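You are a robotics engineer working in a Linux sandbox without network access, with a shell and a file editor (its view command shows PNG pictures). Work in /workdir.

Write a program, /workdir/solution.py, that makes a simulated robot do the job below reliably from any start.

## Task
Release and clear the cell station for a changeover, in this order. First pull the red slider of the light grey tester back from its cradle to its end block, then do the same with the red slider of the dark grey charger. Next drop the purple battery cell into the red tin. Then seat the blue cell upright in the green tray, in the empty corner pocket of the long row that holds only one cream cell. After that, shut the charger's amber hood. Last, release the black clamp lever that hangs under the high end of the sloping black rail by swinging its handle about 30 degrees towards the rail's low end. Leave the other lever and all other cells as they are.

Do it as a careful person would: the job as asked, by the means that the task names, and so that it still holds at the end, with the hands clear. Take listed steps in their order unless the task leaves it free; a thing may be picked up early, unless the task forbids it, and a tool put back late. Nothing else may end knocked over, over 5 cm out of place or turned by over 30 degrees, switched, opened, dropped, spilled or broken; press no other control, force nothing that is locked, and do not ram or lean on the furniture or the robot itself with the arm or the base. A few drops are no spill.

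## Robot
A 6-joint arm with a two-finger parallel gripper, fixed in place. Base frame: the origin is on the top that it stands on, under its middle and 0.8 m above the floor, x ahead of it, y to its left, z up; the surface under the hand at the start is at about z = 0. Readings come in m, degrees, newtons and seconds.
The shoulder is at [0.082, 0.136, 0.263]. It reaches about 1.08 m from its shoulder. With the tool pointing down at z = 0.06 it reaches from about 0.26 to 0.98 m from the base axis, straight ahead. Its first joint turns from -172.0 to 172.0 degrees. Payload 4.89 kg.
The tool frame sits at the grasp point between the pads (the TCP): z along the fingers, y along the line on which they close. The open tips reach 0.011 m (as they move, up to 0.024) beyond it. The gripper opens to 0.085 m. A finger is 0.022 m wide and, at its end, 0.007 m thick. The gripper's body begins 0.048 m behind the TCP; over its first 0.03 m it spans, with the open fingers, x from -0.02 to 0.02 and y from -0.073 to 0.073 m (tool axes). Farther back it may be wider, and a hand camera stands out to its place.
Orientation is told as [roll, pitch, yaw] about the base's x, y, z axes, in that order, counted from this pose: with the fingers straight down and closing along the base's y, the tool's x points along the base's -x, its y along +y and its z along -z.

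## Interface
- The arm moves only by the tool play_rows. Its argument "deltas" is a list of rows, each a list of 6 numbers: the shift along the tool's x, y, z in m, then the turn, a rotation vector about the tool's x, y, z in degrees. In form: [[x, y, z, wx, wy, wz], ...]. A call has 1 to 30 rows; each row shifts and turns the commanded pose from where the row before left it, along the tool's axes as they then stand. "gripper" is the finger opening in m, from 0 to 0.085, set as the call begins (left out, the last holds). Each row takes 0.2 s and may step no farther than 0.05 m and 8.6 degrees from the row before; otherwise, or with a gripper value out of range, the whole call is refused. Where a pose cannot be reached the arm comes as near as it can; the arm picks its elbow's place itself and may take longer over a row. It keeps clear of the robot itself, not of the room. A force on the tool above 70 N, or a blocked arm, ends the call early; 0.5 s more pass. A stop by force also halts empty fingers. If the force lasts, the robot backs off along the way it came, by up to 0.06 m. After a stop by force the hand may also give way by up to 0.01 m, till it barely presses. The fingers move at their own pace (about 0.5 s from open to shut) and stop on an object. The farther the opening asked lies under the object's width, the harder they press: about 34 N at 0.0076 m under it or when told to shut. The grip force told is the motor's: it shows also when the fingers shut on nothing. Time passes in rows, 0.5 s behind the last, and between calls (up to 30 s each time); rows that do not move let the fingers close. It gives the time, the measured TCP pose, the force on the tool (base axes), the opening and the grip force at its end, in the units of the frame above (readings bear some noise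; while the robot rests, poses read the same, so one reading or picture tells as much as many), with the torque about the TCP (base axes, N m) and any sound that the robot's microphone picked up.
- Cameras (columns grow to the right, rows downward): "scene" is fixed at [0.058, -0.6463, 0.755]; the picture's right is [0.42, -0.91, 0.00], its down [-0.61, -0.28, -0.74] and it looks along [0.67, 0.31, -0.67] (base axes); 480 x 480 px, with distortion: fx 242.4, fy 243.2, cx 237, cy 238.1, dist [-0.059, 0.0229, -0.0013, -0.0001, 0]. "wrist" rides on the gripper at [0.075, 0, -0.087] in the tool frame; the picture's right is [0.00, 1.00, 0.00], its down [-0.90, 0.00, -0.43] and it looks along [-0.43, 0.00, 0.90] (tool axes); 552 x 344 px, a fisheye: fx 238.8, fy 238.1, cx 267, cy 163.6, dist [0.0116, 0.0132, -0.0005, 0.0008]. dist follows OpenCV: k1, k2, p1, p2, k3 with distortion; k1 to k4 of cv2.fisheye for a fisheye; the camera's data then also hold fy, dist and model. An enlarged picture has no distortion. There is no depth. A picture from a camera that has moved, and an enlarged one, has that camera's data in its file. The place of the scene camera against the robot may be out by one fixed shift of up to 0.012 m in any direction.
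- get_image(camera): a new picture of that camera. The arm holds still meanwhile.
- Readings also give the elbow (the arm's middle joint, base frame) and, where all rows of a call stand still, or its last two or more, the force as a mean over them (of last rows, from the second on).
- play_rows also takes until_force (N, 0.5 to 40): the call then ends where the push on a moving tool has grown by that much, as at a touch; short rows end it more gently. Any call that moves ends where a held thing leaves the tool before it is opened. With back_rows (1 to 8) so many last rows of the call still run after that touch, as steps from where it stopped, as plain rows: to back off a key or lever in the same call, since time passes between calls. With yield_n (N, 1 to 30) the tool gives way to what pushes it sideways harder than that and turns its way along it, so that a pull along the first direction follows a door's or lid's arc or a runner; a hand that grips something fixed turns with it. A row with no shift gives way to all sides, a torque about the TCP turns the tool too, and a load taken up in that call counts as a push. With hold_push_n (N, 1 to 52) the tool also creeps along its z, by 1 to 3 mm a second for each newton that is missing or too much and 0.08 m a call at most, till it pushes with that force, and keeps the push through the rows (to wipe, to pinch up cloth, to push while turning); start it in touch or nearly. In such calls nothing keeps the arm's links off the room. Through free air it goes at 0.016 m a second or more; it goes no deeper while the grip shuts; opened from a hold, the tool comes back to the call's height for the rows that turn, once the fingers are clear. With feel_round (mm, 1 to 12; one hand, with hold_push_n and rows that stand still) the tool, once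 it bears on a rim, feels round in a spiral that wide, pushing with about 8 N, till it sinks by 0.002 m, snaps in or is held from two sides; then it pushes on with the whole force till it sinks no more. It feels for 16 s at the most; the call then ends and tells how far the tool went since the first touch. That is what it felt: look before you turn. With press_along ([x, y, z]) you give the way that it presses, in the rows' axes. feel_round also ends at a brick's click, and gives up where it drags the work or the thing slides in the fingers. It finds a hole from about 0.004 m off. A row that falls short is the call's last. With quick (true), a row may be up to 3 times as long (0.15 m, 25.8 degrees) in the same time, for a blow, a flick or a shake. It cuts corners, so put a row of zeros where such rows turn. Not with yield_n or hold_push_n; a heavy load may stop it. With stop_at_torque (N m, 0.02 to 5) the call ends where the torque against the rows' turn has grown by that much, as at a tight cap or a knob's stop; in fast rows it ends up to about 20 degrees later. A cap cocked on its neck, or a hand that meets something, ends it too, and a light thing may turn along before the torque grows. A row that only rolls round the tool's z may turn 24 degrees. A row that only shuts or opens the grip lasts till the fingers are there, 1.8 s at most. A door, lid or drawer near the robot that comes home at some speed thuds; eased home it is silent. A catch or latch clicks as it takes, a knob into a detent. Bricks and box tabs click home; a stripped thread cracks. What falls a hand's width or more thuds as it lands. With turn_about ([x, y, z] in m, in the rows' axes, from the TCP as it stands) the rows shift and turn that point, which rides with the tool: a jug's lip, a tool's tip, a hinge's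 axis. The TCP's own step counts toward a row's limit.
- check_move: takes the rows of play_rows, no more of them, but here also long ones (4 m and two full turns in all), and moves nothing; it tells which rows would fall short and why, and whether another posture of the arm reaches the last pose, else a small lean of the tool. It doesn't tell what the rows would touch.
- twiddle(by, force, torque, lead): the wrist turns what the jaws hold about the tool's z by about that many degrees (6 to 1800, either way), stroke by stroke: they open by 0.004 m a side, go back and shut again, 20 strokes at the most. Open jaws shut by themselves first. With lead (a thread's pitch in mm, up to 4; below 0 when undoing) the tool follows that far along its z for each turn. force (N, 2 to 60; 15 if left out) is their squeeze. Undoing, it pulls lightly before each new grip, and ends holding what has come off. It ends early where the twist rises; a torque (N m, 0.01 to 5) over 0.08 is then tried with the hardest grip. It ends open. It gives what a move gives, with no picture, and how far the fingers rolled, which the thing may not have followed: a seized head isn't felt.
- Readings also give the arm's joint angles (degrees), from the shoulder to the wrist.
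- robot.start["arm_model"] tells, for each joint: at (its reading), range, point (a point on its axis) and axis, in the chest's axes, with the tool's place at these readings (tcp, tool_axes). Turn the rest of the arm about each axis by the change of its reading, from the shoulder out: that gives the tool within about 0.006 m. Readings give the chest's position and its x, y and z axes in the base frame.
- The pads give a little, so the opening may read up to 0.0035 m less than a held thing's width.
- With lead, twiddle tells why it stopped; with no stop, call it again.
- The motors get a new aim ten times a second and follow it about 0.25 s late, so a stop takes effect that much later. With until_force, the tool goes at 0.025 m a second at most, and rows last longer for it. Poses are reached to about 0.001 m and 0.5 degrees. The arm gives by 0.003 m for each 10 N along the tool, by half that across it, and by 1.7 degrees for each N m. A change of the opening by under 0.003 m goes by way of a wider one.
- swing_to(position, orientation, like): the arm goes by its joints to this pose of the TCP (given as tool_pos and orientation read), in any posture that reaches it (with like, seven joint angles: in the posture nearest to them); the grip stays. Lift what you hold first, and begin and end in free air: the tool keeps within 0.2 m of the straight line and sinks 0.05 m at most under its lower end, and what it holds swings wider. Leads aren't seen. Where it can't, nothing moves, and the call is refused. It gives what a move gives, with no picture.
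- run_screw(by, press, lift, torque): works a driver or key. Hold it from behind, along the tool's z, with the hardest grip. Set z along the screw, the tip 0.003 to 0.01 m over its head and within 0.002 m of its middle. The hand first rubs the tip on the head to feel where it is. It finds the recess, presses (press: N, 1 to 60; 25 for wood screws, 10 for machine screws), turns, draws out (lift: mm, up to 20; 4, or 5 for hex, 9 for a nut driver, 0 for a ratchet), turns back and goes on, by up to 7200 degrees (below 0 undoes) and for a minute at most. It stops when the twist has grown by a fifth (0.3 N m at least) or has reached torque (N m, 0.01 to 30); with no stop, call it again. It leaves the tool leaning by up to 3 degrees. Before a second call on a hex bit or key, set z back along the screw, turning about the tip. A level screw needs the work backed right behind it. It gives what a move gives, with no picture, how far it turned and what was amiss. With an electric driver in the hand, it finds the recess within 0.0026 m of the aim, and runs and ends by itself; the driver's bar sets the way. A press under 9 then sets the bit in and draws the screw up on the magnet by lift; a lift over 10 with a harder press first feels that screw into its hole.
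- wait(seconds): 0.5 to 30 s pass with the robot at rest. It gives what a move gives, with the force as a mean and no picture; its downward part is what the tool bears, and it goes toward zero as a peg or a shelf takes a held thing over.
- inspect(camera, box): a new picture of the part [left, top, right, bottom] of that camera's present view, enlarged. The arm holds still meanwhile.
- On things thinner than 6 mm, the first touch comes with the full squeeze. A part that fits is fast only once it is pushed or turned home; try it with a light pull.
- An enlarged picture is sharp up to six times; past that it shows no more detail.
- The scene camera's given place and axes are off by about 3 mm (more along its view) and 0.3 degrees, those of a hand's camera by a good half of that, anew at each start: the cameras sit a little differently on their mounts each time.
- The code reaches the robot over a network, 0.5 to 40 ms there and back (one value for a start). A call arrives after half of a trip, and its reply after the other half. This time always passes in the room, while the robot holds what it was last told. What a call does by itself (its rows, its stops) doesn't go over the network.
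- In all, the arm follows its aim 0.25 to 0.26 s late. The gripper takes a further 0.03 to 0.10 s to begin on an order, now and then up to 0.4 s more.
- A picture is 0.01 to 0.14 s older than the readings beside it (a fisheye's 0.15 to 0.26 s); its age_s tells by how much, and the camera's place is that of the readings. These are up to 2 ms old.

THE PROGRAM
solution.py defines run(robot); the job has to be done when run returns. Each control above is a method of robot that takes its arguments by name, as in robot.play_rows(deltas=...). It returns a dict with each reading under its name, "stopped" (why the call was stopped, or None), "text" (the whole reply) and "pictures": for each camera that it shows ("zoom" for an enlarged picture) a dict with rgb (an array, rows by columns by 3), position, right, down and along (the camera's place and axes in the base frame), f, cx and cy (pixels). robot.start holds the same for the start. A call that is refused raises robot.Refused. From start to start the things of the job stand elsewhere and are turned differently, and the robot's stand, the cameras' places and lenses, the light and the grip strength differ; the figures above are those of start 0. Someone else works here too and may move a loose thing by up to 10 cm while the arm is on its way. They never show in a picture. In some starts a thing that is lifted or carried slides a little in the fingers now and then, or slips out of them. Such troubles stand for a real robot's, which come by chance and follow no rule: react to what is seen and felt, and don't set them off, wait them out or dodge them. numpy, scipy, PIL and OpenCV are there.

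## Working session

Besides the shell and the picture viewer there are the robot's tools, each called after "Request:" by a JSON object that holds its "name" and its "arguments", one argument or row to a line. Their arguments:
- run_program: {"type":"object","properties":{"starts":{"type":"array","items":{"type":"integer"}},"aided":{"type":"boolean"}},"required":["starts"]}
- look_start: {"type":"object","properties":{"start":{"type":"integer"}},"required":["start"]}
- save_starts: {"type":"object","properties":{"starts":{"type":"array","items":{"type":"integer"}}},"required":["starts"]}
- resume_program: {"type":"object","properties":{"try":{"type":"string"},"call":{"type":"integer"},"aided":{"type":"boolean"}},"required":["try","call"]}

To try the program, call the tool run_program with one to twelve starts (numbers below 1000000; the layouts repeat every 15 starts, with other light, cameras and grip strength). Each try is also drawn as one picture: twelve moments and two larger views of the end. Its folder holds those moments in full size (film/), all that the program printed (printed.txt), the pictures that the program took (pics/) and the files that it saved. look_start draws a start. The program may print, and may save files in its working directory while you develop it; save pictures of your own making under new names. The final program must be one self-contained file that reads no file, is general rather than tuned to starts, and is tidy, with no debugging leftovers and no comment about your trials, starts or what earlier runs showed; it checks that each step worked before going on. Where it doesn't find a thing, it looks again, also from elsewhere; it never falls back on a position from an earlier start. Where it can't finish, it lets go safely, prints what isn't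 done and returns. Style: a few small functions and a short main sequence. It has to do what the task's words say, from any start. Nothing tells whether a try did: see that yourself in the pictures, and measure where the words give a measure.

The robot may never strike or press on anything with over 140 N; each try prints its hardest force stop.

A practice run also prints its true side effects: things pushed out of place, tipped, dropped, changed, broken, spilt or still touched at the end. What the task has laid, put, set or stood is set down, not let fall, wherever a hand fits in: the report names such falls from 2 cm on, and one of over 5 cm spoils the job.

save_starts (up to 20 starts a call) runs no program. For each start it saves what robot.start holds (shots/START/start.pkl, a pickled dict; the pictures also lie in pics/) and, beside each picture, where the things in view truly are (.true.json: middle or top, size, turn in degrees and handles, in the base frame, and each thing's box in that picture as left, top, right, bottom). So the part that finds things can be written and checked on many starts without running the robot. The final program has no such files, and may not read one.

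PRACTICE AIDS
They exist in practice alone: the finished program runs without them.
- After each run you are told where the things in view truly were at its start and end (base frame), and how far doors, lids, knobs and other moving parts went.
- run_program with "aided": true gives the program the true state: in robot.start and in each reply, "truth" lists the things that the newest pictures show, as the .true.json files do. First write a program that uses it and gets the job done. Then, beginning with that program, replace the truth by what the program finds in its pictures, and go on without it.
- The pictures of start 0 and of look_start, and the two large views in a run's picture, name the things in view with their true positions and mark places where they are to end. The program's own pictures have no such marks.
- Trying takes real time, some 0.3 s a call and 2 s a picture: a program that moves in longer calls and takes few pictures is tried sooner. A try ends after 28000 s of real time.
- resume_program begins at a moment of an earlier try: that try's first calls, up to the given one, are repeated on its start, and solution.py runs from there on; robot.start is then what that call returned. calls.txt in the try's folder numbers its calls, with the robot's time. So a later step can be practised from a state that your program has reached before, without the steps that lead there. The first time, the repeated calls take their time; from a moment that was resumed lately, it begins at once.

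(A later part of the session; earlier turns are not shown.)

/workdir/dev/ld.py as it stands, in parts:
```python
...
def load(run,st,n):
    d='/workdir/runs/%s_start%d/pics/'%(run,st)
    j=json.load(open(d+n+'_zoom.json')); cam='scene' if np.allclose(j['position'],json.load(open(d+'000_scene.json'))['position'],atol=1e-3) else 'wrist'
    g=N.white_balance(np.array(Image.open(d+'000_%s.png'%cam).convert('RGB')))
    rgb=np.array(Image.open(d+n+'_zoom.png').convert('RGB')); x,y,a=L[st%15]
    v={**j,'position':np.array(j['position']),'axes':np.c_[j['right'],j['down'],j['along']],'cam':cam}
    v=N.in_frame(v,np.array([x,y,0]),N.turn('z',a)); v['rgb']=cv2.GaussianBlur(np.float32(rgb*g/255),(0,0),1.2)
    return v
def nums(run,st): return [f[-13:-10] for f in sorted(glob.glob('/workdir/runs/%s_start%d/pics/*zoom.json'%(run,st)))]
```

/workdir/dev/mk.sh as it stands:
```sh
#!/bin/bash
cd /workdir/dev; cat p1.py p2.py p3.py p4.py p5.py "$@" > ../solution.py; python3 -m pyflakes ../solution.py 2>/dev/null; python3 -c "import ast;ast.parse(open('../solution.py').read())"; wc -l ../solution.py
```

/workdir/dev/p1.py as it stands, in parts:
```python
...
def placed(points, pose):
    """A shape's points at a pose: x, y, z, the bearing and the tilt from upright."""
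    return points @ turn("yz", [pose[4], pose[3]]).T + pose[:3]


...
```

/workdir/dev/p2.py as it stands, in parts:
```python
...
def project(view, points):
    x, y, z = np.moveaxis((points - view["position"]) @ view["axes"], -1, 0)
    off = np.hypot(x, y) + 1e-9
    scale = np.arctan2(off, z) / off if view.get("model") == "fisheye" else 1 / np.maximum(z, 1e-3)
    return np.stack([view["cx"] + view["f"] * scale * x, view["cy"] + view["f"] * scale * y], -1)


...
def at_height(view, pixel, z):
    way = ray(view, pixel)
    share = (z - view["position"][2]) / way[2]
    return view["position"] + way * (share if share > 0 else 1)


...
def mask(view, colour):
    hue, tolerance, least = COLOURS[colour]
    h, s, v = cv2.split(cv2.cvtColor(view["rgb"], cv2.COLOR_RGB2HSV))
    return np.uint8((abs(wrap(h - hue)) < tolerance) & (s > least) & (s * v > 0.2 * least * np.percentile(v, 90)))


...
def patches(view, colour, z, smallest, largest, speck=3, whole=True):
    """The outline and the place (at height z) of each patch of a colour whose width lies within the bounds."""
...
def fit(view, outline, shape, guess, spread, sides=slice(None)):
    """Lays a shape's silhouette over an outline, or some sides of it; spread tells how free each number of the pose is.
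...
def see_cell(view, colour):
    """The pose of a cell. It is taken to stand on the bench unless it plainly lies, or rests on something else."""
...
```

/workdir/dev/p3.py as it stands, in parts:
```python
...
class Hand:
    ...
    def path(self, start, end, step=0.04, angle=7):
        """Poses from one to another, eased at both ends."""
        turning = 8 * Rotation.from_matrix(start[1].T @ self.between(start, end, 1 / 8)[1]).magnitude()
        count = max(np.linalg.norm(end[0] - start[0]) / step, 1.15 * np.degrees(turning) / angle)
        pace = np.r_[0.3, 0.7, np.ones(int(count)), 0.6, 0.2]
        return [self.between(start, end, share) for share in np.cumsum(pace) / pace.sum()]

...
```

Request:
{"name": "run_program", "arguments": {
  "starts": [338,339,340,341,342,343,344,347]
}}

```text
start 338: the program ran to its end; ended at 212 s after 146 calls; force stops 0; side effects: none; picture: runs/049_start338/film.png
truly, at the start (base frame, m): red tester probe middle [0.707, -0.378, 0.056], slid to 0.013 (shut 0.0, open 0.013); red charger probe middle [0.416, -0.382, 0.056], slid to 0.013 (shut 0.0, open 0.013); purple returned cell middle [0.899, -0.514, 0.035], turned -178.0 degrees; red reject tin middle [0.558, -0.151, 0.048], turned -146.0 degrees; blue returned cell middle [0.55, -0.443, 0.035], turned 0.0 degrees; green finished tray pocket one top [0.821, -0.325, 0.003], turned 0.0 degrees; amber charger hood middle [0.377, -0.318, 0.093], turned to 80.0 degrees (shut 0.0, open 80.0); left black clamp lever middle [1.014, -0.1, 0.209], turned to -0.0 degrees (shut 0.0, open 32.0); black charge dial middle [0.478, -0.303, 0.049], turned to 0.0 degrees (shut 0.0, open 90.0); orange charge button middle [0.498, -0.38, 0.045],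 slid to -0.0 (shut 0.0, open 0.003); green test button middle [0.728, -0.297, 0.045], slid to -0.0 (shut 0.0, open 0.003); charger contact pin middle [0.321, -0.382, 0.054], slid to -0.0 (shut 0.0, open 0.004); labelled cell middle [0.821, -0.211, 0.038], turned 63.0 degrees; labelled cell middle [0.859, -0.249, 0.038], turned -71.0 degrees
truly, at the end (base frame, m): red tester probe middle [0.72, -0.378, 0.056], slid to 0.0 (shut 0.0, open 0.013); red charger probe middle [0.429, -0.382, 0.056], slid to 0.0002 (shut 0.0, open 0.013); red reject tin middle [0.559, -0.152, 0.048], turned -146.0 degrees; blue returned cell middle [0.821, -0.323, 0.038], turned 52.0 degrees; green finished tray pocket one top [0.821, -0.325, 0.003], turned 0.0 degrees; amber charger hood middle [0.377, -0.382, 0.073], turned to -0.0 degrees (shut 0.0, open 80.0); left black clamp lever middle [1.025, -0.1, 0.213], turned to 32.0 degrees (shut 0.0, open 32.0); new cell middle [0.933, -0.266, 0.038], turned -141.0 degrees; new cell middle [0.971, -0.266, 0.038], turned 136.0 degrees; new cell middle [0.933, -0.304, 0.038], turned -20.0 degrees; new cell middle [0.971, -0.304, 0.038], turned -176.0 degrees; new cell middle [1.009, -0.304, 0.038], turned -9.0 degrees; labelled cell middle [0.859, -0.249, 0.038], turned -71.0 degrees; labelled cell middle [0.859, -0.211, 0.038], turned -46.0 degrees; new cell middle [1.047, -0.304, 0.038], turned 29.0 degrees; black infeed tray middle [0.99, -0.285, 0.013], turned 0.0 degrees
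truly, parts that move: red tester probe slides from 0 (shut) to 13 (open) mm: 13 at the start, 0 to 13 on the way, 0 at the end; red charger probe slides from 0 (shut) to 13 (open) mm: 13 at the start, 0.2 to 13 on the way, 0.2 at the end; amber charger hood turns from 0 (shut) to 80 (open) degrees: 80 at the start, -0 to 80 on the way, -0 at the end; left black clamp lever turns from 0 (shut) to 32 (open) degrees: -0 at the start, -0 to 32 on the way, 32 at the end; black charge dial turns from 0 (shut) to 90 (open) degrees: 0 at the start, 0 to 0 on the way, 0 at the end; orange charge button slides from 0 (shut) to 3 (open) mm: -0 at the start, -0 to -0 on the way, -0 at the end; green test button slides from 0 (shut) to 3 (open) mm: -0 at the start, -0 to -0 on the way, -0 at the end; charger contact pin slides from 0 (shut) to 4 (open) mm: -0 at the start, -0 to -0 on the way, -0 at the end
All steps are done.

start 339: the program ran to its end; ended at 205 s after 144 calls; force stops 0; side effects: none; picture: runs/049_start339/film.png
truly, at the start (base frame, m): red tester probe middle [0.697, 0.233, 0.056], slid to 0.013 (shut 0.0, open 0.013); red charger probe middle [0.494, 0.024, 0.056], slid to 0.013 (shut 0.0, open 0.013); purple returned cell middle [0.709, 0.03, 0.035], turned 105.0 degrees; red reject tin middle [0.349, 0.338, 0.048], turned 39.0 degrees; blue returned cell middle [0.645, 0.062, 0.035], turned 45.0 degrees; green finished tray pocket one top [0.753, 0.337, 0.003], turned 45.0 degrees; amber charger hood middle [0.421, 0.042, 0.093], turned to 80.0 degrees (shut 0.0, open 80.0); left black clamp lever middle [0.717, 0.646, 0.209], turned to -0.0 degrees (shut 0.0, open 32.0); labelled cell middle [0.673, 0.418, 0.038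], turned 108.0 degrees; labelled cell middle [0.699, 0.445, 0.038], turned -1.0 degrees; battery cell middle [0.746, 0.759, 0.319], turned -135.0 degrees; green test button middle [0.654, 0.305, 0.045], slid to -0.0 (shut 0.0, open 0.003); labelled cell middle [0.726, 0.418, 0.038], turned -26.0 degrees
truly, at the end (base frame, m): red tester probe middle [0.706, 0.242, 0.056], slid to 0.0 (shut 0.0, open 0.013); red charger probe middle [0.503, 0.033, 0.056], slid to -0.0 (shut 0.0, open 0.013); purple returned cell middle [0.349, 0.339, 0.039], turned 101.0 degrees; red reject tin middle [0.349, 0.338, 0.048], turned 39.0 degrees; blue returned cell middle [0.754, 0.338, 0.038], turned 68.0 degrees; green finished tray pocket one top [0.753, 0.337, 0.003], turned 45.0 degrees; amber charger hood middle [0.466, -0.004, 0.073], turned to -0.0 degrees (shut 0.0, open 80.0); left black clamp lever middle [0.725, 0.654, 0.213], turned to 32.0 degrees (shut 0.0, open 32.0); new cell middle [0.791, 0.458, 0.038], turned -96.0 degrees; new cell middle [0.818, 0.485, 0.038], turned -179.0 degrees; new cell middle [0.818, 0.431, 0.038], turned 24.0 degrees; new cell middle [0.844, 0.458, 0.038], turned -131.0 degrees; new cell middle [0.871, 0.485, 0.038], turned 36.0 degrees; labelled cell middle [0.726, 0.418, 0.038], turned -26.0 degrees; labelled cell middle [0.699, 0.445, 0.038], turned -1.0 degrees; new cell middle [0.898, 0.512, 0.038], turned 74.0 degrees
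truly, parts that move: red tester probe slides from 0 (shut) to 13 (open) mm: 13 at the start, 0 to 13 on the way, 0 at the end; red charger probe slides from 0 (shut) to 13 (open) mm: 13 at the start, 0 to 13 on the way, -0 at the end; amber charger hood turns from 0 (shut) to 80 (open) degrees: 80 at the start, -0 to 80 on the way, -0 at the end; left black clamp lever turns from 0 (shut) to 32 (open) degrees: -0 at the start, -0 to 32 on the way, 32 at the end; green test button slides from 0 (shut) to 3 (open) mm: -0 at the start, -0 to -0 on the way, -0 at the end; black charge dial turns from 0 (shut) to 90 (open) degrees: 0 at the start, 0 to 0 on the way, 0 at the end; orange charge button slides from 0 (shut) to 3 (open) mm: -0 at the start, -0 to -0 on the way, -0 at the end; top left drawer slides from 0 (shut) to 380 (open) mm: 0 at the start, 0 to 0 on the way, 0 at the end
All steps are done.

start 340: the program ran to its end; ended at 211 s after 144 calls; force stops 0; side effects: none; picture: runs/049_start340/film.png
truly, at the start (base frame, m): red tester probe middle [0.707, -0.328, 0.056], slid to 0.013 (shut 0.0, open 0.013); red charger probe middle [0.416, -0.332, 0.056], slid to 0.013 (shut 0.0, open 0.013); purple returned cell middle [0.751, -0.532, 0.035], turned -170.0 degrees; red reject tin middle [0.558, -0.127, 0.048], turned 139.0 degrees; blue returned cell middle [0.55, -0.438, 0.035], turned 0.0 degrees; green finished tray pocket one top [0.821, -0.32, 0.003], turned 0.0 degrees; amber charger hood middle [0.377, -0.268, 0.093], turned to 80.0 degrees (shut 0.0, open 80.0); left black clamp lever middle [1.014, -0.05, 0.209], turned to -0.0 degrees (shut 0.0, open 32.0); black charge dial middle [0.478, -0.253, 0.049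], turned to 0.0 degrees (shut 0.0, open 90.0); green test button middle [0.728, -0.247, 0.045], slid to -0.0 (shut 0.0, open 0.003); orange charge button middle [0.498, -0.33, 0.045], slid to -0.0 (shut 0.0, open 0.003)
truly, at the end (base frame, m): red tester probe middle [0.72, -0.328, 0.056], slid to 0.0 (shut 0.0, open 0.013); red charger probe middle [0.429, -0.332, 0.056], slid to 0.0002 (shut 0.0, open 0.013); red reject tin middle [0.559, -0.128, 0.048], turned 139.0 degrees; blue returned cell middle [0.822, -0.319, 0.038], turned 22.0 degrees; green finished tray pocket one top [0.821, -0.32, 0.003], turned 0.0 degrees; amber charger hood middle [0.377, -0.332, 0.073], turned to -0.0 degrees (shut 0.0, open 80.0); left black clamp lever middle [1.025, -0.05, 0.213], turned to 32.0 degrees (shut 0.0, open 32.0); new cell middle [0.933, -0.261, 0.038], turned -141.0 degrees; new cell middle [0.971, -0.261, 0.038], turned 136.0 degrees; new cell middle [0.933, -0.299, 0.038], turned -20.0 degrees; new cell middle [0.971, -0.299, 0.038], turned -176.0 degrees; labelled cell middle [0.859, -0.206, 0.038], turned -46.0 degrees; labelled cell middle [0.859, -0.244, 0.038], turned -71.0 degrees; new cell middle [1.009, -0.299, 0.038], turned -9.0 degrees; black infeed tray middle [0.99, -0.28, 0.013], turned 0.0 degrees; new cell middle [1.047, -0.299, 0.038], turned 29.0 degrees
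truly, parts that move: red tester probe slides from 0 (shut) to 13 (open) mm: 13 at the start, 0 to 13 on the way, 0 at the end; red charger probe slides from 0 (shut) to 13 (open) mm: 13 at the start, 0.2 to 13 on the way, 0.2 at the end; amber charger hood turns from 0 (shut) to 80 (open) degrees: 80 at the start, -0 to 80 on the way, -0 at the end; left black clamp lever turns from 0 (shut) to 32 (open) degrees: -0 at the start, -0 to 32 on the way, 32 at the end; black charge dial turns from 0 (shut) to 90 (open) degrees: 0 at the start, 0 to 0 on the way, 0 at the end; green test button slides from 0 (shut) to 3 (open) mm: -0 at the start, -0 to -0 on the way, -0 at the end; orange charge button slides from 0 (shut) to 3 (open) mm: -0 at the start, -0 to -0 on the way, -0 at the end; charger contact pin slides from 0 (shut) to 4 (open) mm: -0 at the start, -0 to -0 on the way, -0 at the end
All steps are done.

start 341: the program ran to its end; ended at 205 s after 141 calls; force stops 0; side effects: none; picture: runs/049_start341/film.png
truly, at the start (base frame, m): red tester probe middle [0.707, -0.378, 0.056], slid to 0.013 (shut 0.0, open 0.013); red charger probe middle [0.416, -0.382, 0.056], slid to 0.013 (shut 0.0, open 0.013); purple returned cell middle [0.508, -0.557, 0.035], turned 172.0 degrees; red reject tin middle [0.543, -0.183, 0.048], turned -80.0 degrees; blue returned cell middle [0.55, -0.453, 0.035], turned 0.0 degrees; green finished tray pocket one top [0.821, -0.335, 0.003], turned 0.0 degrees; amber charger hood middle [0.377, -0.318, 0.093], turned to 80.0 degrees (shut 0.0, open 80.0); left black clamp lever middle [1.014, -0.1, 0.209], turned to -0.0 degrees (shut 0.0, open 32.0); orange charge button middle [0.498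, -0.38, 0.045], slid to -0.0 (shut 0.0, open 0.003); black charge dial middle [0.478, -0.303, 0.049], turned to 0.0 degrees (shut 0.0, open 90.0); green test button middle [0.728, -0.297, 0.045], slid to -0.0 (shut 0.0, open 0.003)
truly, at the end (base frame, m): red tester probe middle [0.72, -0.378, 0.056], slid to -0.0 (shut 0.0, open 0.013); red charger probe middle [0.429, -0.382, 0.056], slid to 0.0003 (shut 0.0, open 0.013); purple returned cell middle [0.542, -0.18, 0.039], turned 168.0 degrees; red reject tin middle [0.543, -0.183, 0.048], turned -80.0 degrees; blue returned cell middle [0.822, -0.334, 0.038], turned 33.0 degrees; amber charger hood middle [0.377, -0.382, 0.073], turned to -0.0 degrees (shut 0.0, open 80.0); left black clamp lever middle [1.025, -0.1, 0.213], turned to 32.0 degrees (shut 0.0, open 32.0); new cell middle [0.933, -0.276, 0.038], turned -141.0 degrees; new cell middle [0.971, -0.276, 0.038], turned 136.0 degrees; new cell middle [0.933, -0.314, 0.038], turned -20.0 degrees; new cell middle [0.971, -0.314, 0.038], turned -176.0 degrees; new cell middle [1.009, -0.314, 0.038], turned -9.0 degrees; labelled cell middle [0.859, -0.259, 0.038], turned -71.0 degrees; labelled cell middle [0.859, -0.221, 0.038], turned -46.0 degrees; new cell middle [1.047, -0.314, 0.038], turned 29.0 degrees; black infeed tray middle [0.99, -0.295, 0.013], turned 0.0 degrees
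truly, parts that move: red tester probe slides from 0 (shut) to 13 (open) mm: 13 at the start, 0 to 13 on the way, -0 at the end; red charger probe slides from 0 (shut) to 13 (open) mm: 13 at the start, 0.3 to 13 on the way, 0.3 at the end; amber charger hood turns from 0 (shut) to 80 (open) degrees: 80 at the start, -0 to 80 on the way, -0 at the end; left black clamp lever turns from 0 (shut) to 32 (open) degrees: -0 at the start, -0 to 32 on the way, 32 at the end; orange charge button slides from 0 (shut) to 3 (open) mm: -0 at the start, -0 to -0 on the way, -0 at the end; black charge dial turns from 0 (shut) to 90 (open) degrees: 0 at the start, 0 to 0 on the way, 0 at the end; green test button slides from 0 (shut) to 3 (open) mm: -0 at the start, -0 to -0 on the way, -0 at the end; top left drawer slides from 0 (shut) to 380 (open) mm: 0 at the start, 0 to 0 on the way, 0 at the end
All steps are done.

start 342: the program ran to its end; ended at 211 s after 145 calls; force stops 0; side effects: none; picture: runs/049_start342/film.png
truly, at the start (base frame, m): red tester probe middle [0.707, -0.328, 0.056], slid to 0.013 (shut 0.0, open 0.013); red charger probe middle [0.416, -0.332, 0.056], slid to 0.013 (shut 0.0, open 0.013); purple returned cell middle [0.588, -0.427, 0.035], turned 14.0 degrees; red reject tin middle [0.535, 0.043, 0.048], turned -26.0 degrees; blue returned cell middle [0.55, -0.423, 0.035], turned 0.0 degrees; green finished tray pocket one top [0.821, -0.305, 0.003], turned 0.0 degrees; amber charger hood middle [0.377, -0.268, 0.093], turned to 80.0 degrees (shut 0.0, open 80.0); left black clamp lever middle [1.014, -0.05, 0.209], turned to -0.0 degrees (shut 0.0, open 32.0); black charge dial middle [0.478, -0.253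, 0.049], turned to 0.0 degrees (shut 0.0, open 90.0); orange charge button middle [0.498, -0.33, 0.045], slid to -0.0 (shut 0.0, open 0.003)
truly, at the end (base frame, m): red tester probe middle [0.72, -0.328, 0.056], slid to 0.0 (shut 0.0, open 0.013); red charger probe middle [0.429, -0.332, 0.056], slid to 0.0 (shut 0.0, open 0.013); purple returned cell middle [0.534, 0.044, 0.039], turned 7.0 degrees; red reject tin middle [0.535, 0.043, 0.048], turned -26.0 degrees; blue returned cell middle [0.821, -0.305, 0.038], turned -23.0 degrees; green finished tray pocket one top [0.821, -0.305, 0.003], turned 0.0 degrees; amber charger hood middle [0.377, -0.332, 0.073], turned to -0.0 degrees (shut 0.0, open 80.0); left black clamp lever middle [1.025, -0.05, 0.213], turned to 32.0 degrees (shut 0.0, open 32.0); new cell middle [0.933, -0.246, 0.038], turned -141.0 degrees; new cell middle [0.971, -0.246, 0.038], turned 136.0 degrees; new cell middle [0.933, -0.284, 0.038], turned -20.0 degrees; new cell middle [0.971, -0.284, 0.038], turned -176.0 degrees; labelled cell middle [0.859, -0.229, 0.038], turned -71.0 degrees; labelled cell middle [0.859, -0.191, 0.038], turned -46.0 degrees; new cell middle [1.009, -0.284, 0.038], turned -9.0 degrees; black infeed tray middle [0.99, -0.265, 0.013], turned 0.0 degrees
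truly, parts that move: red tester probe slides from 0 (shut) to 13 (open) mm: 13 at the start, 0 to 13 on the way, 0 at the end; red charger probe slides from 0 (shut) to 13 (open) mm: 13 at the start, -0 to 13 on the way, 0 at the end; amber charger hood turns from 0 (shut) to 80 (open) degrees: 80 at the start, -0 to 80 on the way, -0 at the end; left black clamp lever turns from 0 (shut) to 32 (open) degrees: -0 at the start, -0 to 32 on the way, 32 at the end; black charge dial turns from 0 (shut) to 90 (open) degrees: 0 at the start, 0 to 0 on the way, 0 at the end; orange charge button slides from 0 (shut) to 3 (open) mm: -0 at the start, -0 to -0 on the way, -0 at the end; green test button slides from 0 (shut) to 3 (open) mm: -0 at the start, -0 to -0 on the way, -0 at the end; top left drawer slides from 0 (shut) to 380 (open) mm: 0 at the start, 0 to 0 on the way, 0 at the end
All steps are done.

start 343: the program ran to its end; ended at 203 s after 158 calls; force stops 0; side effects: none; picture: runs/049_start343/film.png
truly, at the start (base frame, m): red tester probe middle [0.607, -0.328, 0.056], slid to 0.013 (shut 0.0, open 0.013); red charger probe middle [0.316, -0.332, 0.056], slid to 0.013 (shut 0.0, open 0.013); purple returned cell middle [0.421, -0.517, 0.035], turned 54.0 degrees; red reject tin middle [0.586, -0.112, 0.048], turned -88.0 degrees; blue returned cell middle [0.45, -0.372, 0.035], turned 0.0 degrees; green finished tray pocket one top [0.721, -0.254, 0.003], turned 0.0 degrees; amber charger hood middle [0.277, -0.268, 0.093], turned to 80.0 degrees (shut 0.0, open 80.0); left black clamp lever middle [0.914, -0.05, 0.209], turned to -0.0 degrees (shut 0.0, open 32.0); black charge dial middle [0.378, -0.253, 0.049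], turned to 0.0 degrees (shut 0.0, open 90.0)
truly, at the end (base frame, m): red tester probe middle [0.62, -0.328, 0.056], slid to 0.0001 (shut 0.0, open 0.013); red charger probe middle [0.329, -0.332, 0.056], slid to 0.0 (shut 0.0, open 0.013); red reject tin middle [0.585, -0.111, 0.048], turned -88.0 degrees; blue returned cell middle [0.45, -0.372, 0.035], turned 0.0 degrees; green finished tray pocket one top [0.721, -0.254, 0.003], turned 0.0 degrees; amber charger hood middle [0.277, -0.268, 0.093], turned to 80.0 degrees (shut 0.0, open 80.0); orange charge button middle [0.398, -0.33, 0.045], slid to -0.0 (shut 0.0, open 0.003); black charge dial middle [0.378, -0.253, 0.049], turned to 0.0 degrees (shut 0.0, open 90.0); green test button middle [0.628, -0.247, 0.045], slid to -0.0 (shut 0.0, open 0.003); charger contact pin middle [0.221, -0.332, 0.054], slid to -0.0 (shut 0.0, open 0.004); green finished tray middle [0.74, -0.197, 0.013], turned 0.0 degrees; labelled cell middle [0.721, -0.14, 0.038], turned 63.0 degrees; new cell middle [0.833, -0.233, 0.038], turned -20.0 degrees
truly, parts that move: red tester probe slides from 0 (shut) to 13 (open) mm: 13 at the start, 0.1 to 13 on the way, 0.1 at the end; red charger probe slides from 0 (shut) to 13 (open) mm: 13 at the start, 0 to 13 on the way, 0 at the end; amber charger hood turns from 0 (shut) to 80 (open) degrees: 80 at the start, 80 to 80 on the way, 80 at the end; left black clamp lever turns from 0 (shut) to 32 (open) degrees: -0 at the start, -0 to -0 on the way, -0 at the end; black charge dial turns from 0 (shut) to 90 (open) degrees: 0 at the start, 0 to 0 on the way, 0 at the end; green test button slides from 0 (shut) to 3 (open) mm: -0 at the start, -0 to -0 on the way, -0 at the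 end; orange charge button slides from 0 (shut) to 3 (open) mm: -0 at the start, -0 to -0 on the way, -0 at the end; charger contact pin slides from 0 (shut) to 4 (open) mm: -0 at the start, -0 to -0 on the way, -0 at the end
Stopped: the blue cell is not to be seen within reach. Not done: seat the blue cell in the tray; shut the hood; release the lever.

start 344: the program ran to its end; ended at 205 s after 143 calls; force stops 0; side effects: none; picture: runs/049_start344/film.png
truly, at the start (base frame, m): red tester probe middle [0.607, -0.328, 0.056], slid to 0.013 (shut 0.0, open 0.013); red charger probe middle [0.316, -0.332, 0.056], slid to 0.013 (shut 0.0, open 0.013); purple returned cell middle [0.559, -0.397, 0.035], turned 117.0 degrees; red reject tin middle [0.416, 0.08, 0.048], turned -68.0 degrees; blue returned cell middle [0.45, -0.384, 0.035], turned 0.0 degrees; green finished tray pocket one top [0.721, -0.266, 0.003], turned 0.0 degrees; amber charger hood middle [0.277, -0.268, 0.093], turned to 80.0 degrees (shut 0.0, open 80.0); left black clamp lever middle [0.914, -0.05, 0.209], turned to -0.0 degrees (shut 0.0, open 32.0)
truly, at the end (base frame, m): red tester probe middle [0.62, -0.328, 0.056], slid to 0.0001 (shut 0.0, open 0.013); red charger probe middle [0.329, -0.332, 0.056], slid to 0.0003 (shut 0.0, open 0.013); purple returned cell middle [0.432, 0.077, 0.039], turned -157.0 degrees; red reject tin middle [0.416, 0.08, 0.048], turned -68.0 degrees; blue returned cell middle [0.72, -0.265, 0.038], turned 11.0 degrees; green finished tray pocket one top [0.721, -0.266, 0.003], turned 0.0 degrees; amber charger hood middle [0.277, -0.332, 0.073], turned to -0.0 degrees (shut 0.0, open 80.0); left black clamp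 lever middle [0.925, -0.05, 0.213], turned to 32.0 degrees (shut 0.0, open 32.0); new cell middle [0.833, -0.207, 0.038], turned -141.0 degrees; new cell middle [0.871, -0.207, 0.038], turned 136.0 degrees; new cell middle [0.833, -0.245, 0.038], turned -20.0 degrees; new cell middle [0.871, -0.245, 0.038], turned -176.0 degrees; new cell middle [0.909, -0.245, 0.038], turned -9.0 degrees; labelled cell middle [0.759, -0.19, 0.038], turned -71.0 degrees; new cell middle [0.947, -0.245, 0.038], turned 29.0 degrees; labelled cell middle [0.759, -0.152, 0.038], turned -46.0 degrees
truly, parts that move: red tester probe slides from 0 (shut) to 13 (open) mm: 13 at the start, 0.1 to 13 on the way, 0.1 at the end; red charger probe slides from 0 (shut) to 13 (open) mm: 13 at the start, 0.3 to 13 on the way, 0.3 at the end; amber charger hood turns from 0 (shut) to 80 (open) degrees: 80 at the start, -0 to 80 on the way, -0 at the end; left black clamp lever turns from 0 (shut) to 32 (open) degrees: -0 at the start, -0 to 32 on the way, 32 at the end; green test button slides from 0 (shut) to 3 (open) mm: -0 at the start, -0 to -0 on the way, -0 at the end; orange charge button slides from 0 (shut) to 3 (open) mm: -0 at the start, -0 to -0 on the way, -0 at the end; black charge dial turns from 0 (shut) to 90 (open) degrees: 0 at the start, 0 to 0 on the way, 0 at the end; charger contact pin slides from 0 (shut) to 4 (open) mm: -0 at the start, -0 to -0 on the way, -0 at the end
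All steps are done.

start 347: the program ran to its end; ended at 216 s after 150 calls; force stops 0; side effects: none; picture: runs/049_start347/film.png
truly, at the start (base frame, m): red tester probe middle [0.268, -0.732, 0.056], slid to 0.013 (shut 0.0, open 0.013); red charger probe middle [0.06, -0.529, 0.056], slid to 0.013 (shut 0.0, open 0.013); purple returned cell middle [-0.064, -0.746, 0.035], turned -90.0 degrees; red reject tin middle [0.395, -0.517, 0.048], turned -176.0 degrees; blue returned cell middle [0.09, -0.688, 0.035], turned -45.0 degrees; green finished tray pocket one top [0.365, -0.796, 0.003], turned -45.0 degrees; amber charger hood middle [0.077, -0.456, 0.093], turned to 80.0 degrees (shut 0.0, open 80.0); left black clamp lever middle [0.682, -0.752, 0.209], turned to -0.0 degrees (shut 0.0, open 32.0)
truly, at the end (base frame, m): red charger probe middle [0.069, -0.538, 0.056], slid to -0.0 (shut 0.0, open 0.013); purple returned cell middle [0.401, -0.531, 0.039], turned -50.0 degrees; red reject tin middle [0.395, -0.517, 0.048], turned -176.0 degrees; amber charger hood middle [0.032, -0.502, 0.073], turned to -0.0 degrees (shut 0.0, open 80.0); left black clamp lever middle [0.69, -0.76, 0.213], turned to 32.0 degrees (shut 0.0, open 32.0); new cell middle [0.486, -0.833, 0.038], turned 174.0 degrees; new cell middle [0.513, -0.86, 0.038], turned 91.0 degrees; new cell middle [0.459, -0.86, 0.038], turned -65.0 degrees; new cell middle [0.486, -0.887, 0.038], turned 139.0 degrees; labelled cell middle [0.446, -0.769, 0.038], turned -116.0 degrees; new cell middle [0.513, -0.914, 0.038], turned -54.0 degrees; labelled cell middle [0.473, -0.743, 0.038], turned -91.0 degrees; black infeed tray middle [0.513, -0.887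, 0.013], turned -45.0 degrees; new cell middle [0.54, -0.941, 0.038], turned -16.0 degrees; labelled cell middle [0.446, -0.716, 0.038], turned 18.0 degrees; green finished tray middle [0.419, -0.769, 0.013], turned -45.0 degrees
truly, parts that move: red tester probe slides from 0 (shut) to 13 (open) mm: 13 at the start, 0.2 to 13 on the way, 0.2 at the end; red charger probe slides from 0 (shut) to 13 (open) mm: 13 at the start, -0 to 13 on the way, -0 at the end; amber charger hood turns from 0 (shut) to 80 (open) degrees: 80 at the start, -0 to 80 on the way, -0 at the end; left black clamp lever turns from 0 (shut) to 32 (open) degrees: -0 at the start, -0 to 32 on the way, 32 at the end; orange charge button slides from 0 (shut) to 3 (open) mm: -0 at the start, -0 to -0 on the way, -0 at the end; tester contact pin slides from 0 (shut) to 4 (open) mm: -0 at the start, -0 to -0 on the way, -0 at the end; black charge dial turns from 0 (shut) to 90 (open) degrees: 0 at the start, 0 to 0 on the way, 0 at the end; green test button slides from 0 (shut) to 3 (open) mm: -0 at the start, -0 to -0 on the way, -0 at the end
All steps are done.
```

View /workdir/runs/049_start343/film.png

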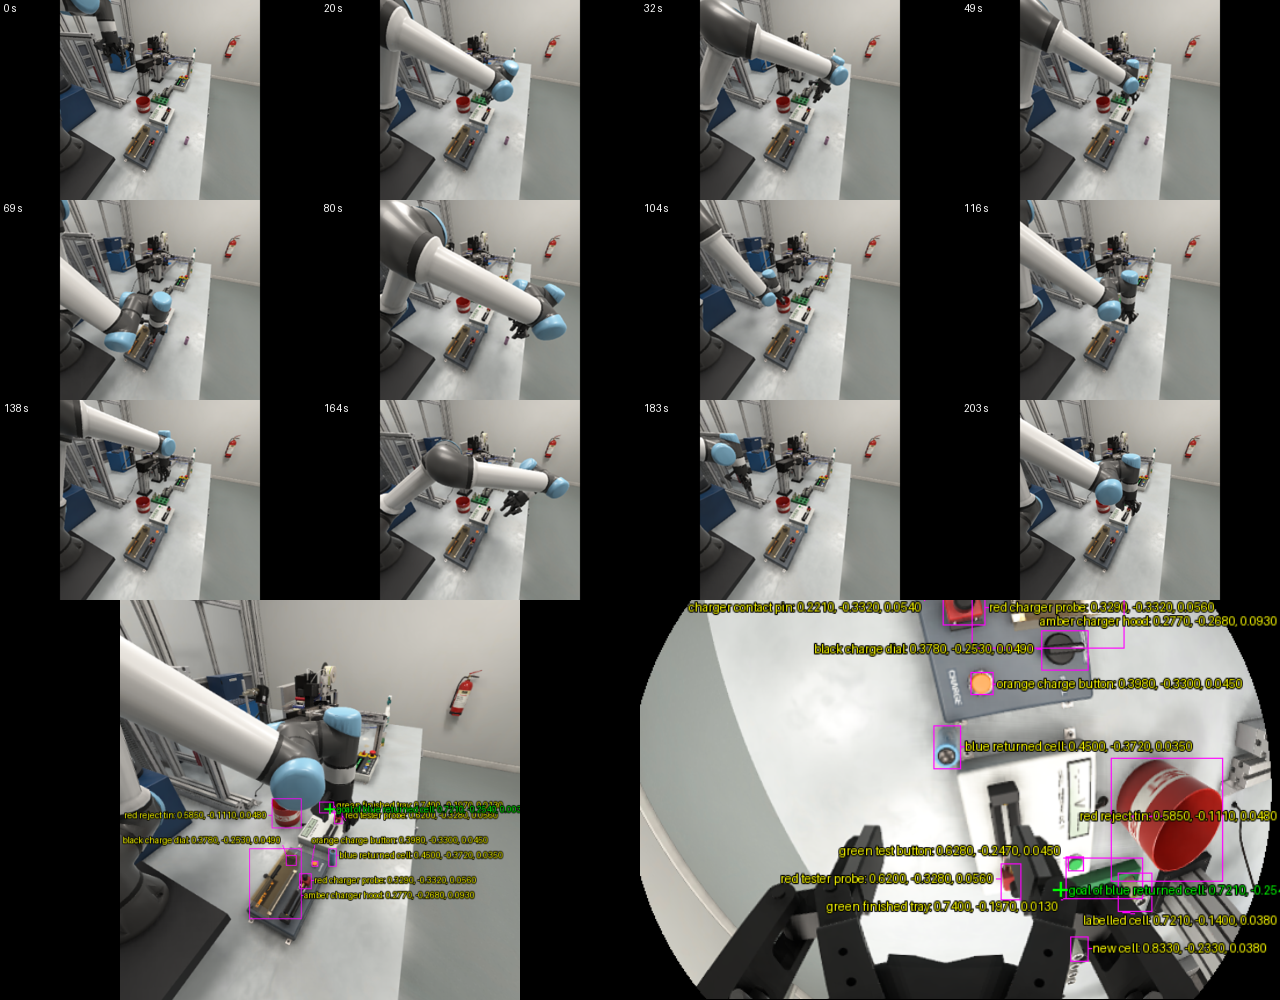

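```bash
cd /workdir/runs/049_start343; ls pics | grep png | tr '\n' ' '; cut -c1-150 calls.txt | sed -n 60,160p; cat ../../dev/ld.py; cat /tmp/m.py
```

```text
000_scene.png 000_wrist.png 001_zoom.png 002_zoom.png 003_zoom.png 010_zoom.png 017_zoom.png 023_zoom.png 030_zoom.png 045_zoom.png 052_zoom.png 064_zoom.png 072_zoom.png 083_zoom.png 086_zoom.png 095_zoom.png 102_zoom.png 103_zoom.png 107_zoom.png 112_zoom.png 116_zoom.png 121_zoom.png 125_zoom.png 128_zoom.png 133_zoom.png 139_zoom.png 143_zoom.png 148_zoom.png 154_zoom.png 158_zoom.png 162_zoom.png 163_zoom.png 167_zoom.png 168_zoom.png 172_zoom.png 173_zoom.png 176_zoom.png 177_zoom.png 178_zoom.png 179_zoom.png 182_zoom.png 183_zoom.png 60 81.6 s check_move
61 82.9 s play_rows
62 86.8 s play_rows
63 88.2 s play_rows
64 89.6 s play_rows
65 89.9 s check_move
66 91.6 s play_rows
67 95.2 s play_rows
68 95.2 s inspect
69 95.6 s check_move
70 96.9 s play_rows
71 96.9 s inspect
72 97.2 s check_move
73 98.5 s play_rows
74 104.3 s play_rows
75 105.2 s play_rows
76 107.0 s play_rows
77 107.2 s check_move
78 108.5 s play_rows
79 108.6 s inspect
80 108.9 s check_move
81 109.8 s play_rows
82 110.1 s check_move
83 112.9 s play_rows
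84 114.4 s play_rows
85 114.4 s inspect
86 115.8 s inspect
87 117.0 s check_move
88 118.3 s play_rows
89 118.3 s inspect
90 119.5 s check_move
91 121.0 s play_rows
92 123.0 s play_rows
93 123.0 s inspect
94 123.9 s check_move
95 125.8 s play_rows
96 127.3 s play_rows
97 127.4 s inspect
98 128.6 s check_move
99 130.1 s play_rows
100 132.4 s play_rows
101 132.4 s inspect
102 134.2 s check_move
103 138.0 s play_rows
104 138.0 s inspect
105 138.2 s check_move
106 140.7 s play_rows
107 140.8 s inspect
108 141.6 s check_move
109 144.8 s play_rows
110 146.3 s play_rows
111 146.3 s inspect
112 147.5 s check_move
113 149.1 s play_rows
114 152.8 s play_rows
115 154.3 s play_rows
116 154.3 s inspect
117 155.7 s check_move
118 157.2 s play_rows
119 160.0 s play_rows
120 160.0 s inspect
121 161.0 s check_move
122 164.4 s play_rows
123 166.1 s play_rows
124 166.1 s inspect
125 167.0 s check_move
126 168.7 s play_rows
127 171.8 s play_rows
128 173.4 s play_rows
129 173.4 s inspect
130 174.7 s check_move
131 176.3 s play_rows
132 178.8 s play_rows
133 178.8 s inspect
134 179.1 s check_move
135 183.0 s play_rows
136 183.0 s inspect
137 183.1 s inspect
138 184.0 s check_move
139 187.3 s play_rows
140 188.9 s play_rows
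141 188.9 s inspect
142 190.5 s inspect
143 191.4 s check_move
144 192.8 s play_rows
145 192.8 s inspect
146 193.7 s inspect
147 194.6 s check_move
148 196.0 s play_rows
149 196.0 s inspect
150 197.1 s inspect
151 197.2 s inspect
152 197.2 s inspect
153 198.1 s check_move
154 199.4 s play_rows
155 199.5 s inspect
156 200.7 s inspect
157 201.9 s play_rows
158 203.4 s play_rows
import sys,json,glob,numpy as np,cv2
sys.path.insert(0,'/workdir')
import solution as N
from PIL import Image
L={0:(.707,-.328,0),1:(.707,-.328,0),2:(.268,-.732,-45),3:(.328,.607,90),4:(.607,-.328,0),5:(.707,-.328,0),6:(.268,-.732,-45),7:(.661,.197,45),8:(.707,-.378,0),9:(.697,.233,45),10:(.707,-.328,0),11:(.707,-.378,0),12:(.707,-.328,0),13:(.607,-.328,0),14:(.607,-.328,0)}
def load(run,st,n):
    d='/workdir/runs/%s_start%d/pics/'%(run,st)
    j=json.load(open(d+n+'_zoom.json')); cam='scene' if np.allclose(j['position'],json.load(open(d+'000_scene.json'))['position'],atol=1e-3) else 'wrist'
    g=N.white_balance(np.array(Image.open(d+'000_%s.png'%cam).convert('RGB')))
    rgb=np.array(Image.open(d+n+'_zoom.png').convert('RGB')); x,y,a=L[st%15]
    v={**j,'position':np.array(j['position']),'axes':np.c_[j['right'],j['down'],j['along']],'cam':cam}
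    v=N.in_frame(v,np.array([x,y,0]),N.turn('z',a)); v['rgb']=cv2.GaussianBlur(np.float32(rgb*g/255),(0,0),1.2)
    return v
def nums(run,st): return [f[-13:-10] for f in sorted(glob.glob('/workdir/runs/%s_start%d/pics/*zoom.json'%(run,st)))]
import sys,glob,os
from PIL import Image,ImageDraw
def mont(files,out,cols=6,s=260):
    rows=(len(files)+cols-1)//cols
    M=Image.new('RGB',(cols*s,rows*s))
    for i,f in enumerate(files):
        im=Image.open(f).convert('RGB'); im.thumbnail((s,s))
        d=ImageDraw.Draw(im); t=f.split('/')[0][-3:]+' '+os.path.basename(f)[:3]; d.rectangle((0,0,60,12),fill='black'); d.text((2,0),t,fill='yellow')
        M.paste(im,((i%cols)*s,(i//cols)*s))
    M.save(out)
if __name__=='__main__':
    fs=sorted(glob.glob(sys.argv[1]+'/pics/*zoom.png'))[int(sys.argv[2]):int(sys.argv[3])]
    mont(fs,'/tmp/a.png')
```

```bash
cd /workdir/runs; python3 /tmp/m.py 049_start343 12 40; cd ../dev; cat > /tmp/t343.py <<'E'
import sys; sys.path.insert(0,'/workdir/dev')
from ld import *
true=np.array([0.45-.607,-0.372+.328,0.035])
for n in nums('049',343):
    v=load('049',343,n)
    px=N.project(v,true); H,W=v['rgb'].shape[:2]
    inside=0<px[0]<W and 0<px[1]<H
    ps=[(np.round(p,3),len(o)) for o,p in N.patches(v,'blue',0.035,0.015,0.095)]
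    c=N.see_cell(v,'blue')
    print(n,v['cam'],inside,px.round(),ps,None if c is None else c.round(3))
E
python3 /tmp/t343.py
```

```text
001 scene True [243. 294.] [(array([-0.154, -0.042,  0.035]), 107)] [-0.153 -0.042  0.035 11.812 -0.   ]
002 scene True [154. 194.] [(array([-0.154, -0.042,  0.035]), 132)] [-0.154 -0.043  0.035 -6.743 -0.   ]
003 scene True [284. 441.] [(array([-0.154, -0.043,  0.035]), 171)] [-0.154 -0.043  0.035  4.521 -0.   ]
010 wrist False [ 602. -515.] [] None
017 wrist False [-245.  864.] [] None
023 wrist False [772. 660.] [] None
030 wrist False [-522.  265.] [] None
045 wrist False [-420. -141.] [] None
052 wrist False [534. 866.] [] None
064 wrist False [787. 659.] [] None
072 wrist False [515. -67.] [] None
083 wrist False [-277.  239.] [] None
086 wrist False [-244.  249.] [] None
095 wrist False [-241.  233.] [] None
102 wrist True [274. 292.] [(array([-0.147, -0.05 ,  0.035]), 246)] None
103 scene True [156. 189.] [(array([-0.154, -0.043,  0.035]), 131)] [-0.154 -0.043  0.035  5.015 -0.   ]
107 wrist True [271. 281.] [(array([-0.148, -0.05 ,  0.035]), 247)] None
112 wrist True [343. 158.] [(array([-0.153, -0.044,  0.035]), 68)] [-1.54000e-01 -4.80000e-02  3.50000e-02 -1.21494e+02  1.00000e-03]
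116 wrist True [279. 286.] [(array([-0.147, -0.049,  0.035]), 245)] None
121 wrist True [348. 316.] [(array([-0.135, -0.036,  0.035]), 26)] None
125 wrist True [39. 60.] [] None
128 wrist True [111. 281.] [(array([-0.159, -0.049,  0.035]), 88)] [-1.54000e-01 -7.40000e-02  1.00000e-02  2.78444e+02  9.00000e+01]
133 wrist True [281. 203.] [(array([-0.157, -0.044,  0.035]), 309)] [-1.5700e-01 -4.8000e-02  3.5000e-02  7.0309e+01 -0.0000e+00]
139 wrist True [280. 286.] [(array([-0.148, -0.049,  0.035]), 243)] None
143 wrist True [168. 332.] [(array([-0.156, -0.048,  0.035]), 76)] [-1.34000e-01 -7.20000e-02  1.00000e-02  3.09067e+02  9.00000e+01]
148 wrist True [272. 184.] [(array([-0.159, -0.043,  0.035]), 392)] [-1.5500e-01 -4.8000e-02  3.5000e-02  5.2211e+01 -0.0000e+00]
154 wrist True [275. 286.] [(array([-0.147, -0.05 ,  0.035]), 250)] None
158 wrist False [ -31. -338.] [] None
162 wrist True [ 12. 282.] [] None
163 scene True [156. 189.] [(array([-0.154, -0.042,  0.035]), 131)] [-0.154 -0.043  0.035 -8.041 -0.   ]
167 wrist True [270. 282.] [(array([-0.148, -0.05 ,  0.035]), 240)] None
168 scene True [251.  59.] [(array([-0.155, -0.042,  0.035]), 125)] [-0.154 -0.043  0.035  0.542 -0.   ]
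172 wrist True [272. 282.] [(array([-0.148, -0.05 ,  0.035]), 245)] None
173 scene True [286. 436.] [(array([-0.154, -0.043,  0.035]), 168)] [-0.154 -0.043  0.035  2.794 -0.   ]
176 wrist True [272. 282.] [(array([-0.148, -0.05 ,  0.035]), 243)] None
177 scene False [496. 318.] [] None
178 scene False [545. 164.] [] None
179 scene True [ 55. 416.] [(array([-0.154, -0.043,  0.035]), 170)] [-0.154 -0.043  0.035 14.04  -0.   ]
182 wrist True [272. 282.] [(array([-0.147, -0.05 ,  0.035]), 243)] None
183 scene False [656. 332.] [] None
```

View /tmp/a.png

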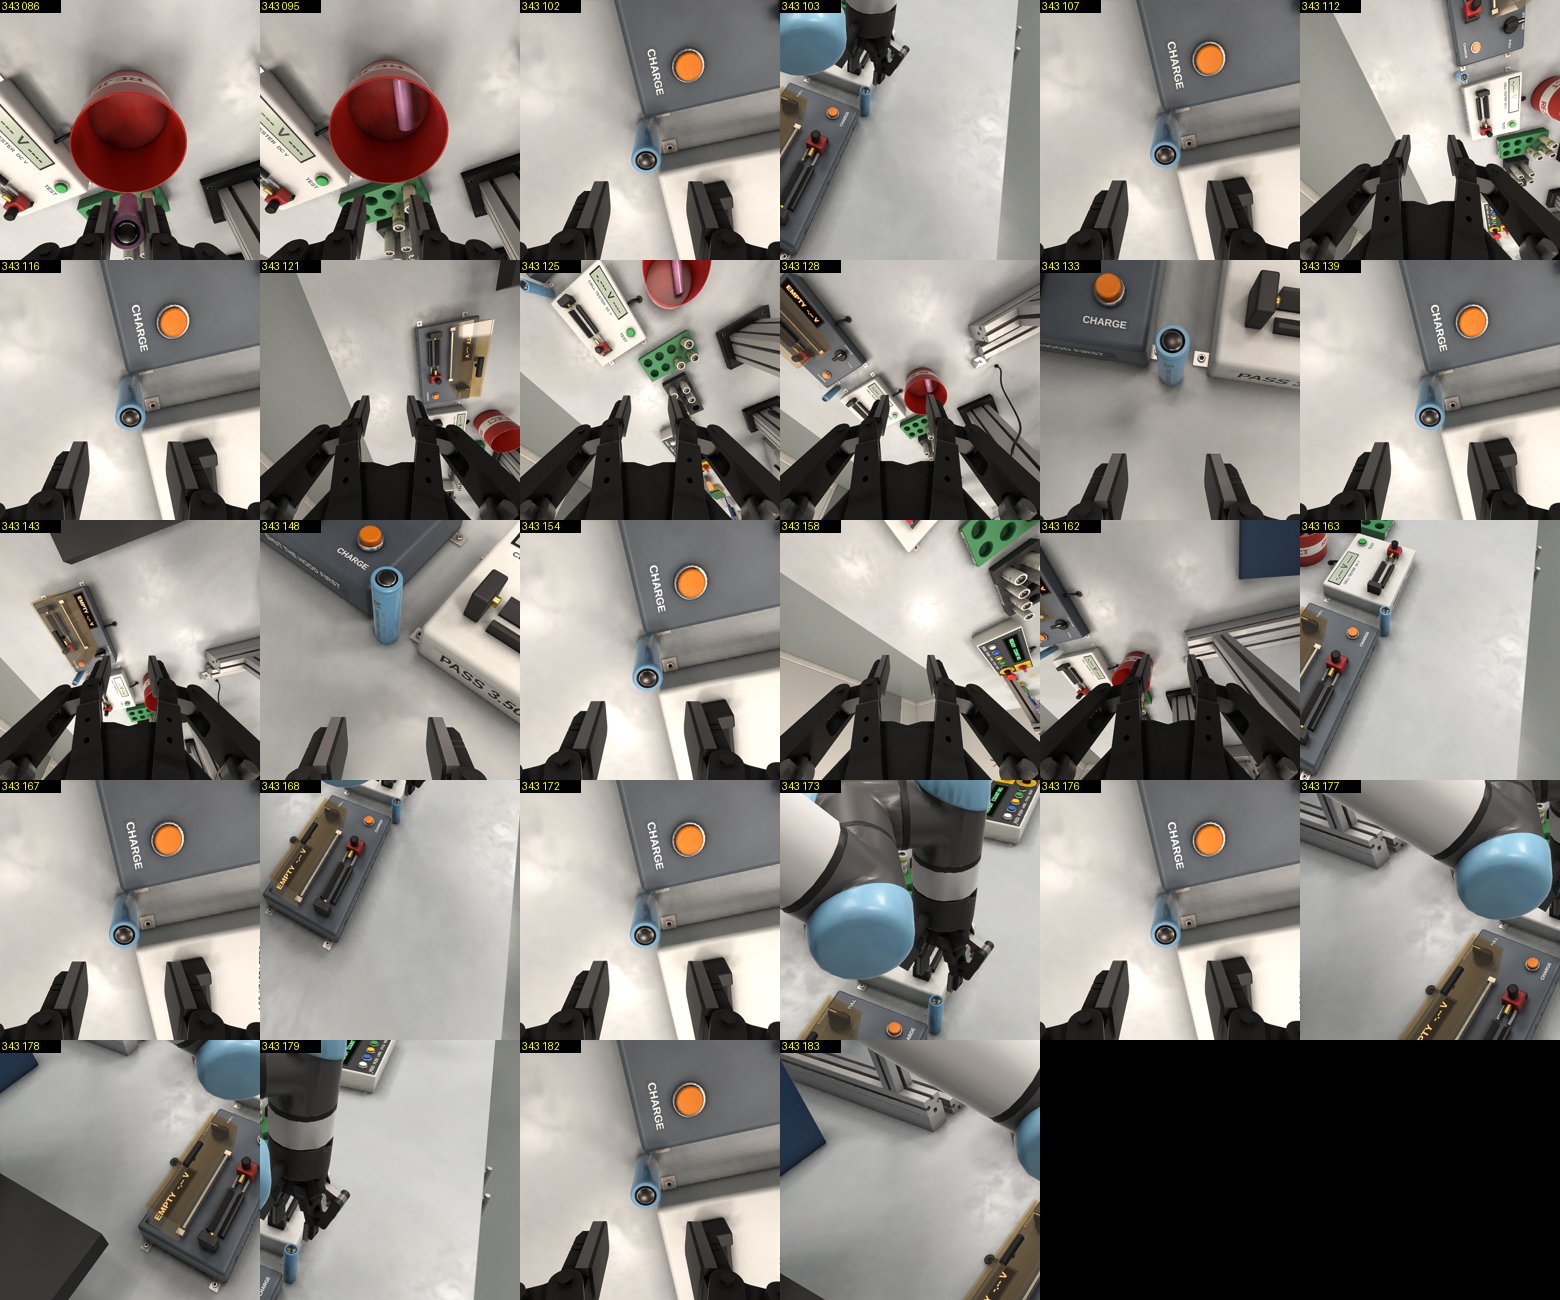

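```bash
cd /workdir/dev; cat > /tmp/t343b.py <<'E'
import sys; sys.path.insert(0,'/workdir/dev')
from ld import *
from itertools import product
v=load('049',343,'102')
m=N.mask(v,'blue')
h,s,val=cv2.split(cv2.cvtColor(v['rgb'],cv2.COLOR_RGB2HSV))
print(v['rgb'].shape)
for y in range(205,330,6): print(y,[(int(h[y,x]),round(float(s[y,x]),2),round(float(val[y,x]),2)) for x in (258,270,282,294)])
im=np.uint8(np.clip(v['rgb'],0,1)*255)
im2=im.copy(); im2[m>0]=(255,0,0)
true=[0.45-.607,-0.372+.328,0.035,0,0]
for p in N.project(v,N.placed(N.CELL,np.array(true))): cv2.circle(im2,tuple(np.int32(p)),1,(0,255,0),-1)
o=np.hstack([im[170:400,170:400],im2[170:400,170:400]])
Image.fromarray(cv2.resize(o,None,fx=3,fy=3)).save('/tmp/a.png')
for outline,place in N.patches(v,'blue',0.035,0.015,0.095):
    for (way,tilt),aloft in product(((0, 0), (0, 90), (60, 90), (120, 90)), (0, 1)):
        height = (N.CELL_RADIUS if tilt else N.CELL_LENGTH / 2) + 0.035 * aloft
        guess = N.at_height(v, N.project(v, place), height)
        spread = [0.1, 0.1, 0.01 if aloft else 1e-4, 100, 5 if aloft and tilt else 0.01]
        mf,pose=N.fit(v, outline, N.CELL, [*guess, way, tilt], spread)
        print(way,tilt,aloft,round(mf,2),pose.round(3))
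E
python3 /tmp/t343b.py
```

```text
(552, 552, 3)
205 [(215, 0.1, 0.42), (216, 0.09, 0.44), (215, 0.09, 0.44), (215, 0.12, 0.42)]
211 [(215, 0.12, 0.39), (215, 0.09, 0.43), (217, 0.09, 0.42), (216, 0.09, 0.42)]
217 [(211, 0.14, 0.37), (213, 0.09, 0.42), (219, 0.09, 0.4), (213, 0.1, 0.4)]
223 [(210, 0.14, 0.35), (213, 0.09, 0.4), (216, 0.09, 0.38), (211, 0.11, 0.38)]
229 [(206, 0.09, 0.36), (213, 0.1, 0.38), (217, 0.09, 0.36), (212, 0.1, 0.36)]
235 [(209, 0.04, 0.44), (214, 0.09, 0.37), (215, 0.09, 0.35), (211, 0.12, 0.34)]
241 [(147, 0.01, 0.42), (213, 0.13, 0.34), (211, 0.15, 0.31), (213, 0.13, 0.27)]
247 [(163, 0.01, 0.39), (208, 0.28, 0.28), (212, 0.07, 0.29), (21, 0.09, 0.46)]
253 [(208, 0.19, 0.32), (205, 0.29, 0.34), (207, 0.07, 0.35), (34, 0.01, 0.31)]
259 [(208, 0.2, 0.41), (207, 0.14, 0.37), (242, 0.02, 0.35), (94, 0.0, 0.32)]
265 [(206, 0.19, 0.44), (205, 0.13, 0.38), (226, 0.03, 0.39), (198, 0.03, 0.37)]
271 [(208, 0.21, 0.44), (208, 0.17, 0.37), (217, 0.05, 0.37), (197, 0.05, 0.46)]
277 [(207, 0.23, 0.45), (206, 0.37, 0.31), (222, 0.06, 0.4), (204, 0.07, 0.51)]
283 [(208, 0.25, 0.46), (205, 0.47, 0.31), (214, 0.1, 0.41), (205, 0.09, 0.52)]
289 [(207, 0.25, 0.46), (206, 0.38, 0.35), (211, 0.12, 0.45), (206, 0.13, 0.53)]
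295 [(207, 0.27, 0.46), (206, 0.4, 0.35), (208, 0.2, 0.43), (207, 0.16, 0.53)]
301 [(207, 0.28, 0.46), (206, 0.45, 0.34), (206, 0.24, 0.42), (206, 0.19, 0.53)]
307 [(206, 0.34, 0.44), (206, 0.43, 0.36), (208, 0.3, 0.41), (207, 0.19, 0.53)]
313 [(205, 0.42, 0.51), (205, 0.42, 0.52), (206, 0.4, 0.45), (208, 0.21, 0.52)]
319 [(205, 0.33, 0.75), (205, 0.32, 0.64), (205, 0.36, 0.7), (207, 0.27, 0.49)]
325 [(141, 0.03, 0.11), (27, 0.03, 0.24), (206, 0.32, 0.38), (206, 0.39, 0.55)]
0 0 0 2.24 [-0.154 -0.046  0.035  3.591 -0.   ]
0 0 1 1.37 [-1.4000e-01 -5.1000e-02  1.1000e-02 -5.3193e+01 -0.0000e+00]
0 90 0 6.2 [-1.210e-01 -5.400e-02  1.000e-02 -2.441e+00  9.000e+01]
0 90 1 1.95 [-1.30000e-01 -5.40000e-02  8.00000e-03 -9.69900e+00  1.30998e+02]
60 90 0 8.59 [-1.3400e-01 -5.2000e-02  1.0000e-02  5.5725e+01  9.0000e+01]
60 90 1 1.96 [-1.30000e-01 -5.40000e-02  8.00000e-03 -9.68000e+00  1.30998e+02]
120 90 0 6.1 [-1.22000e-01 -5.70000e-02  1.00000e-02  1.60632e+02  9.00000e+01]
120 90 1 1.96 [-1.32000e-01 -5.40000e-02  1.00000e-02  1.67398e+02  4.81390e+01]
```

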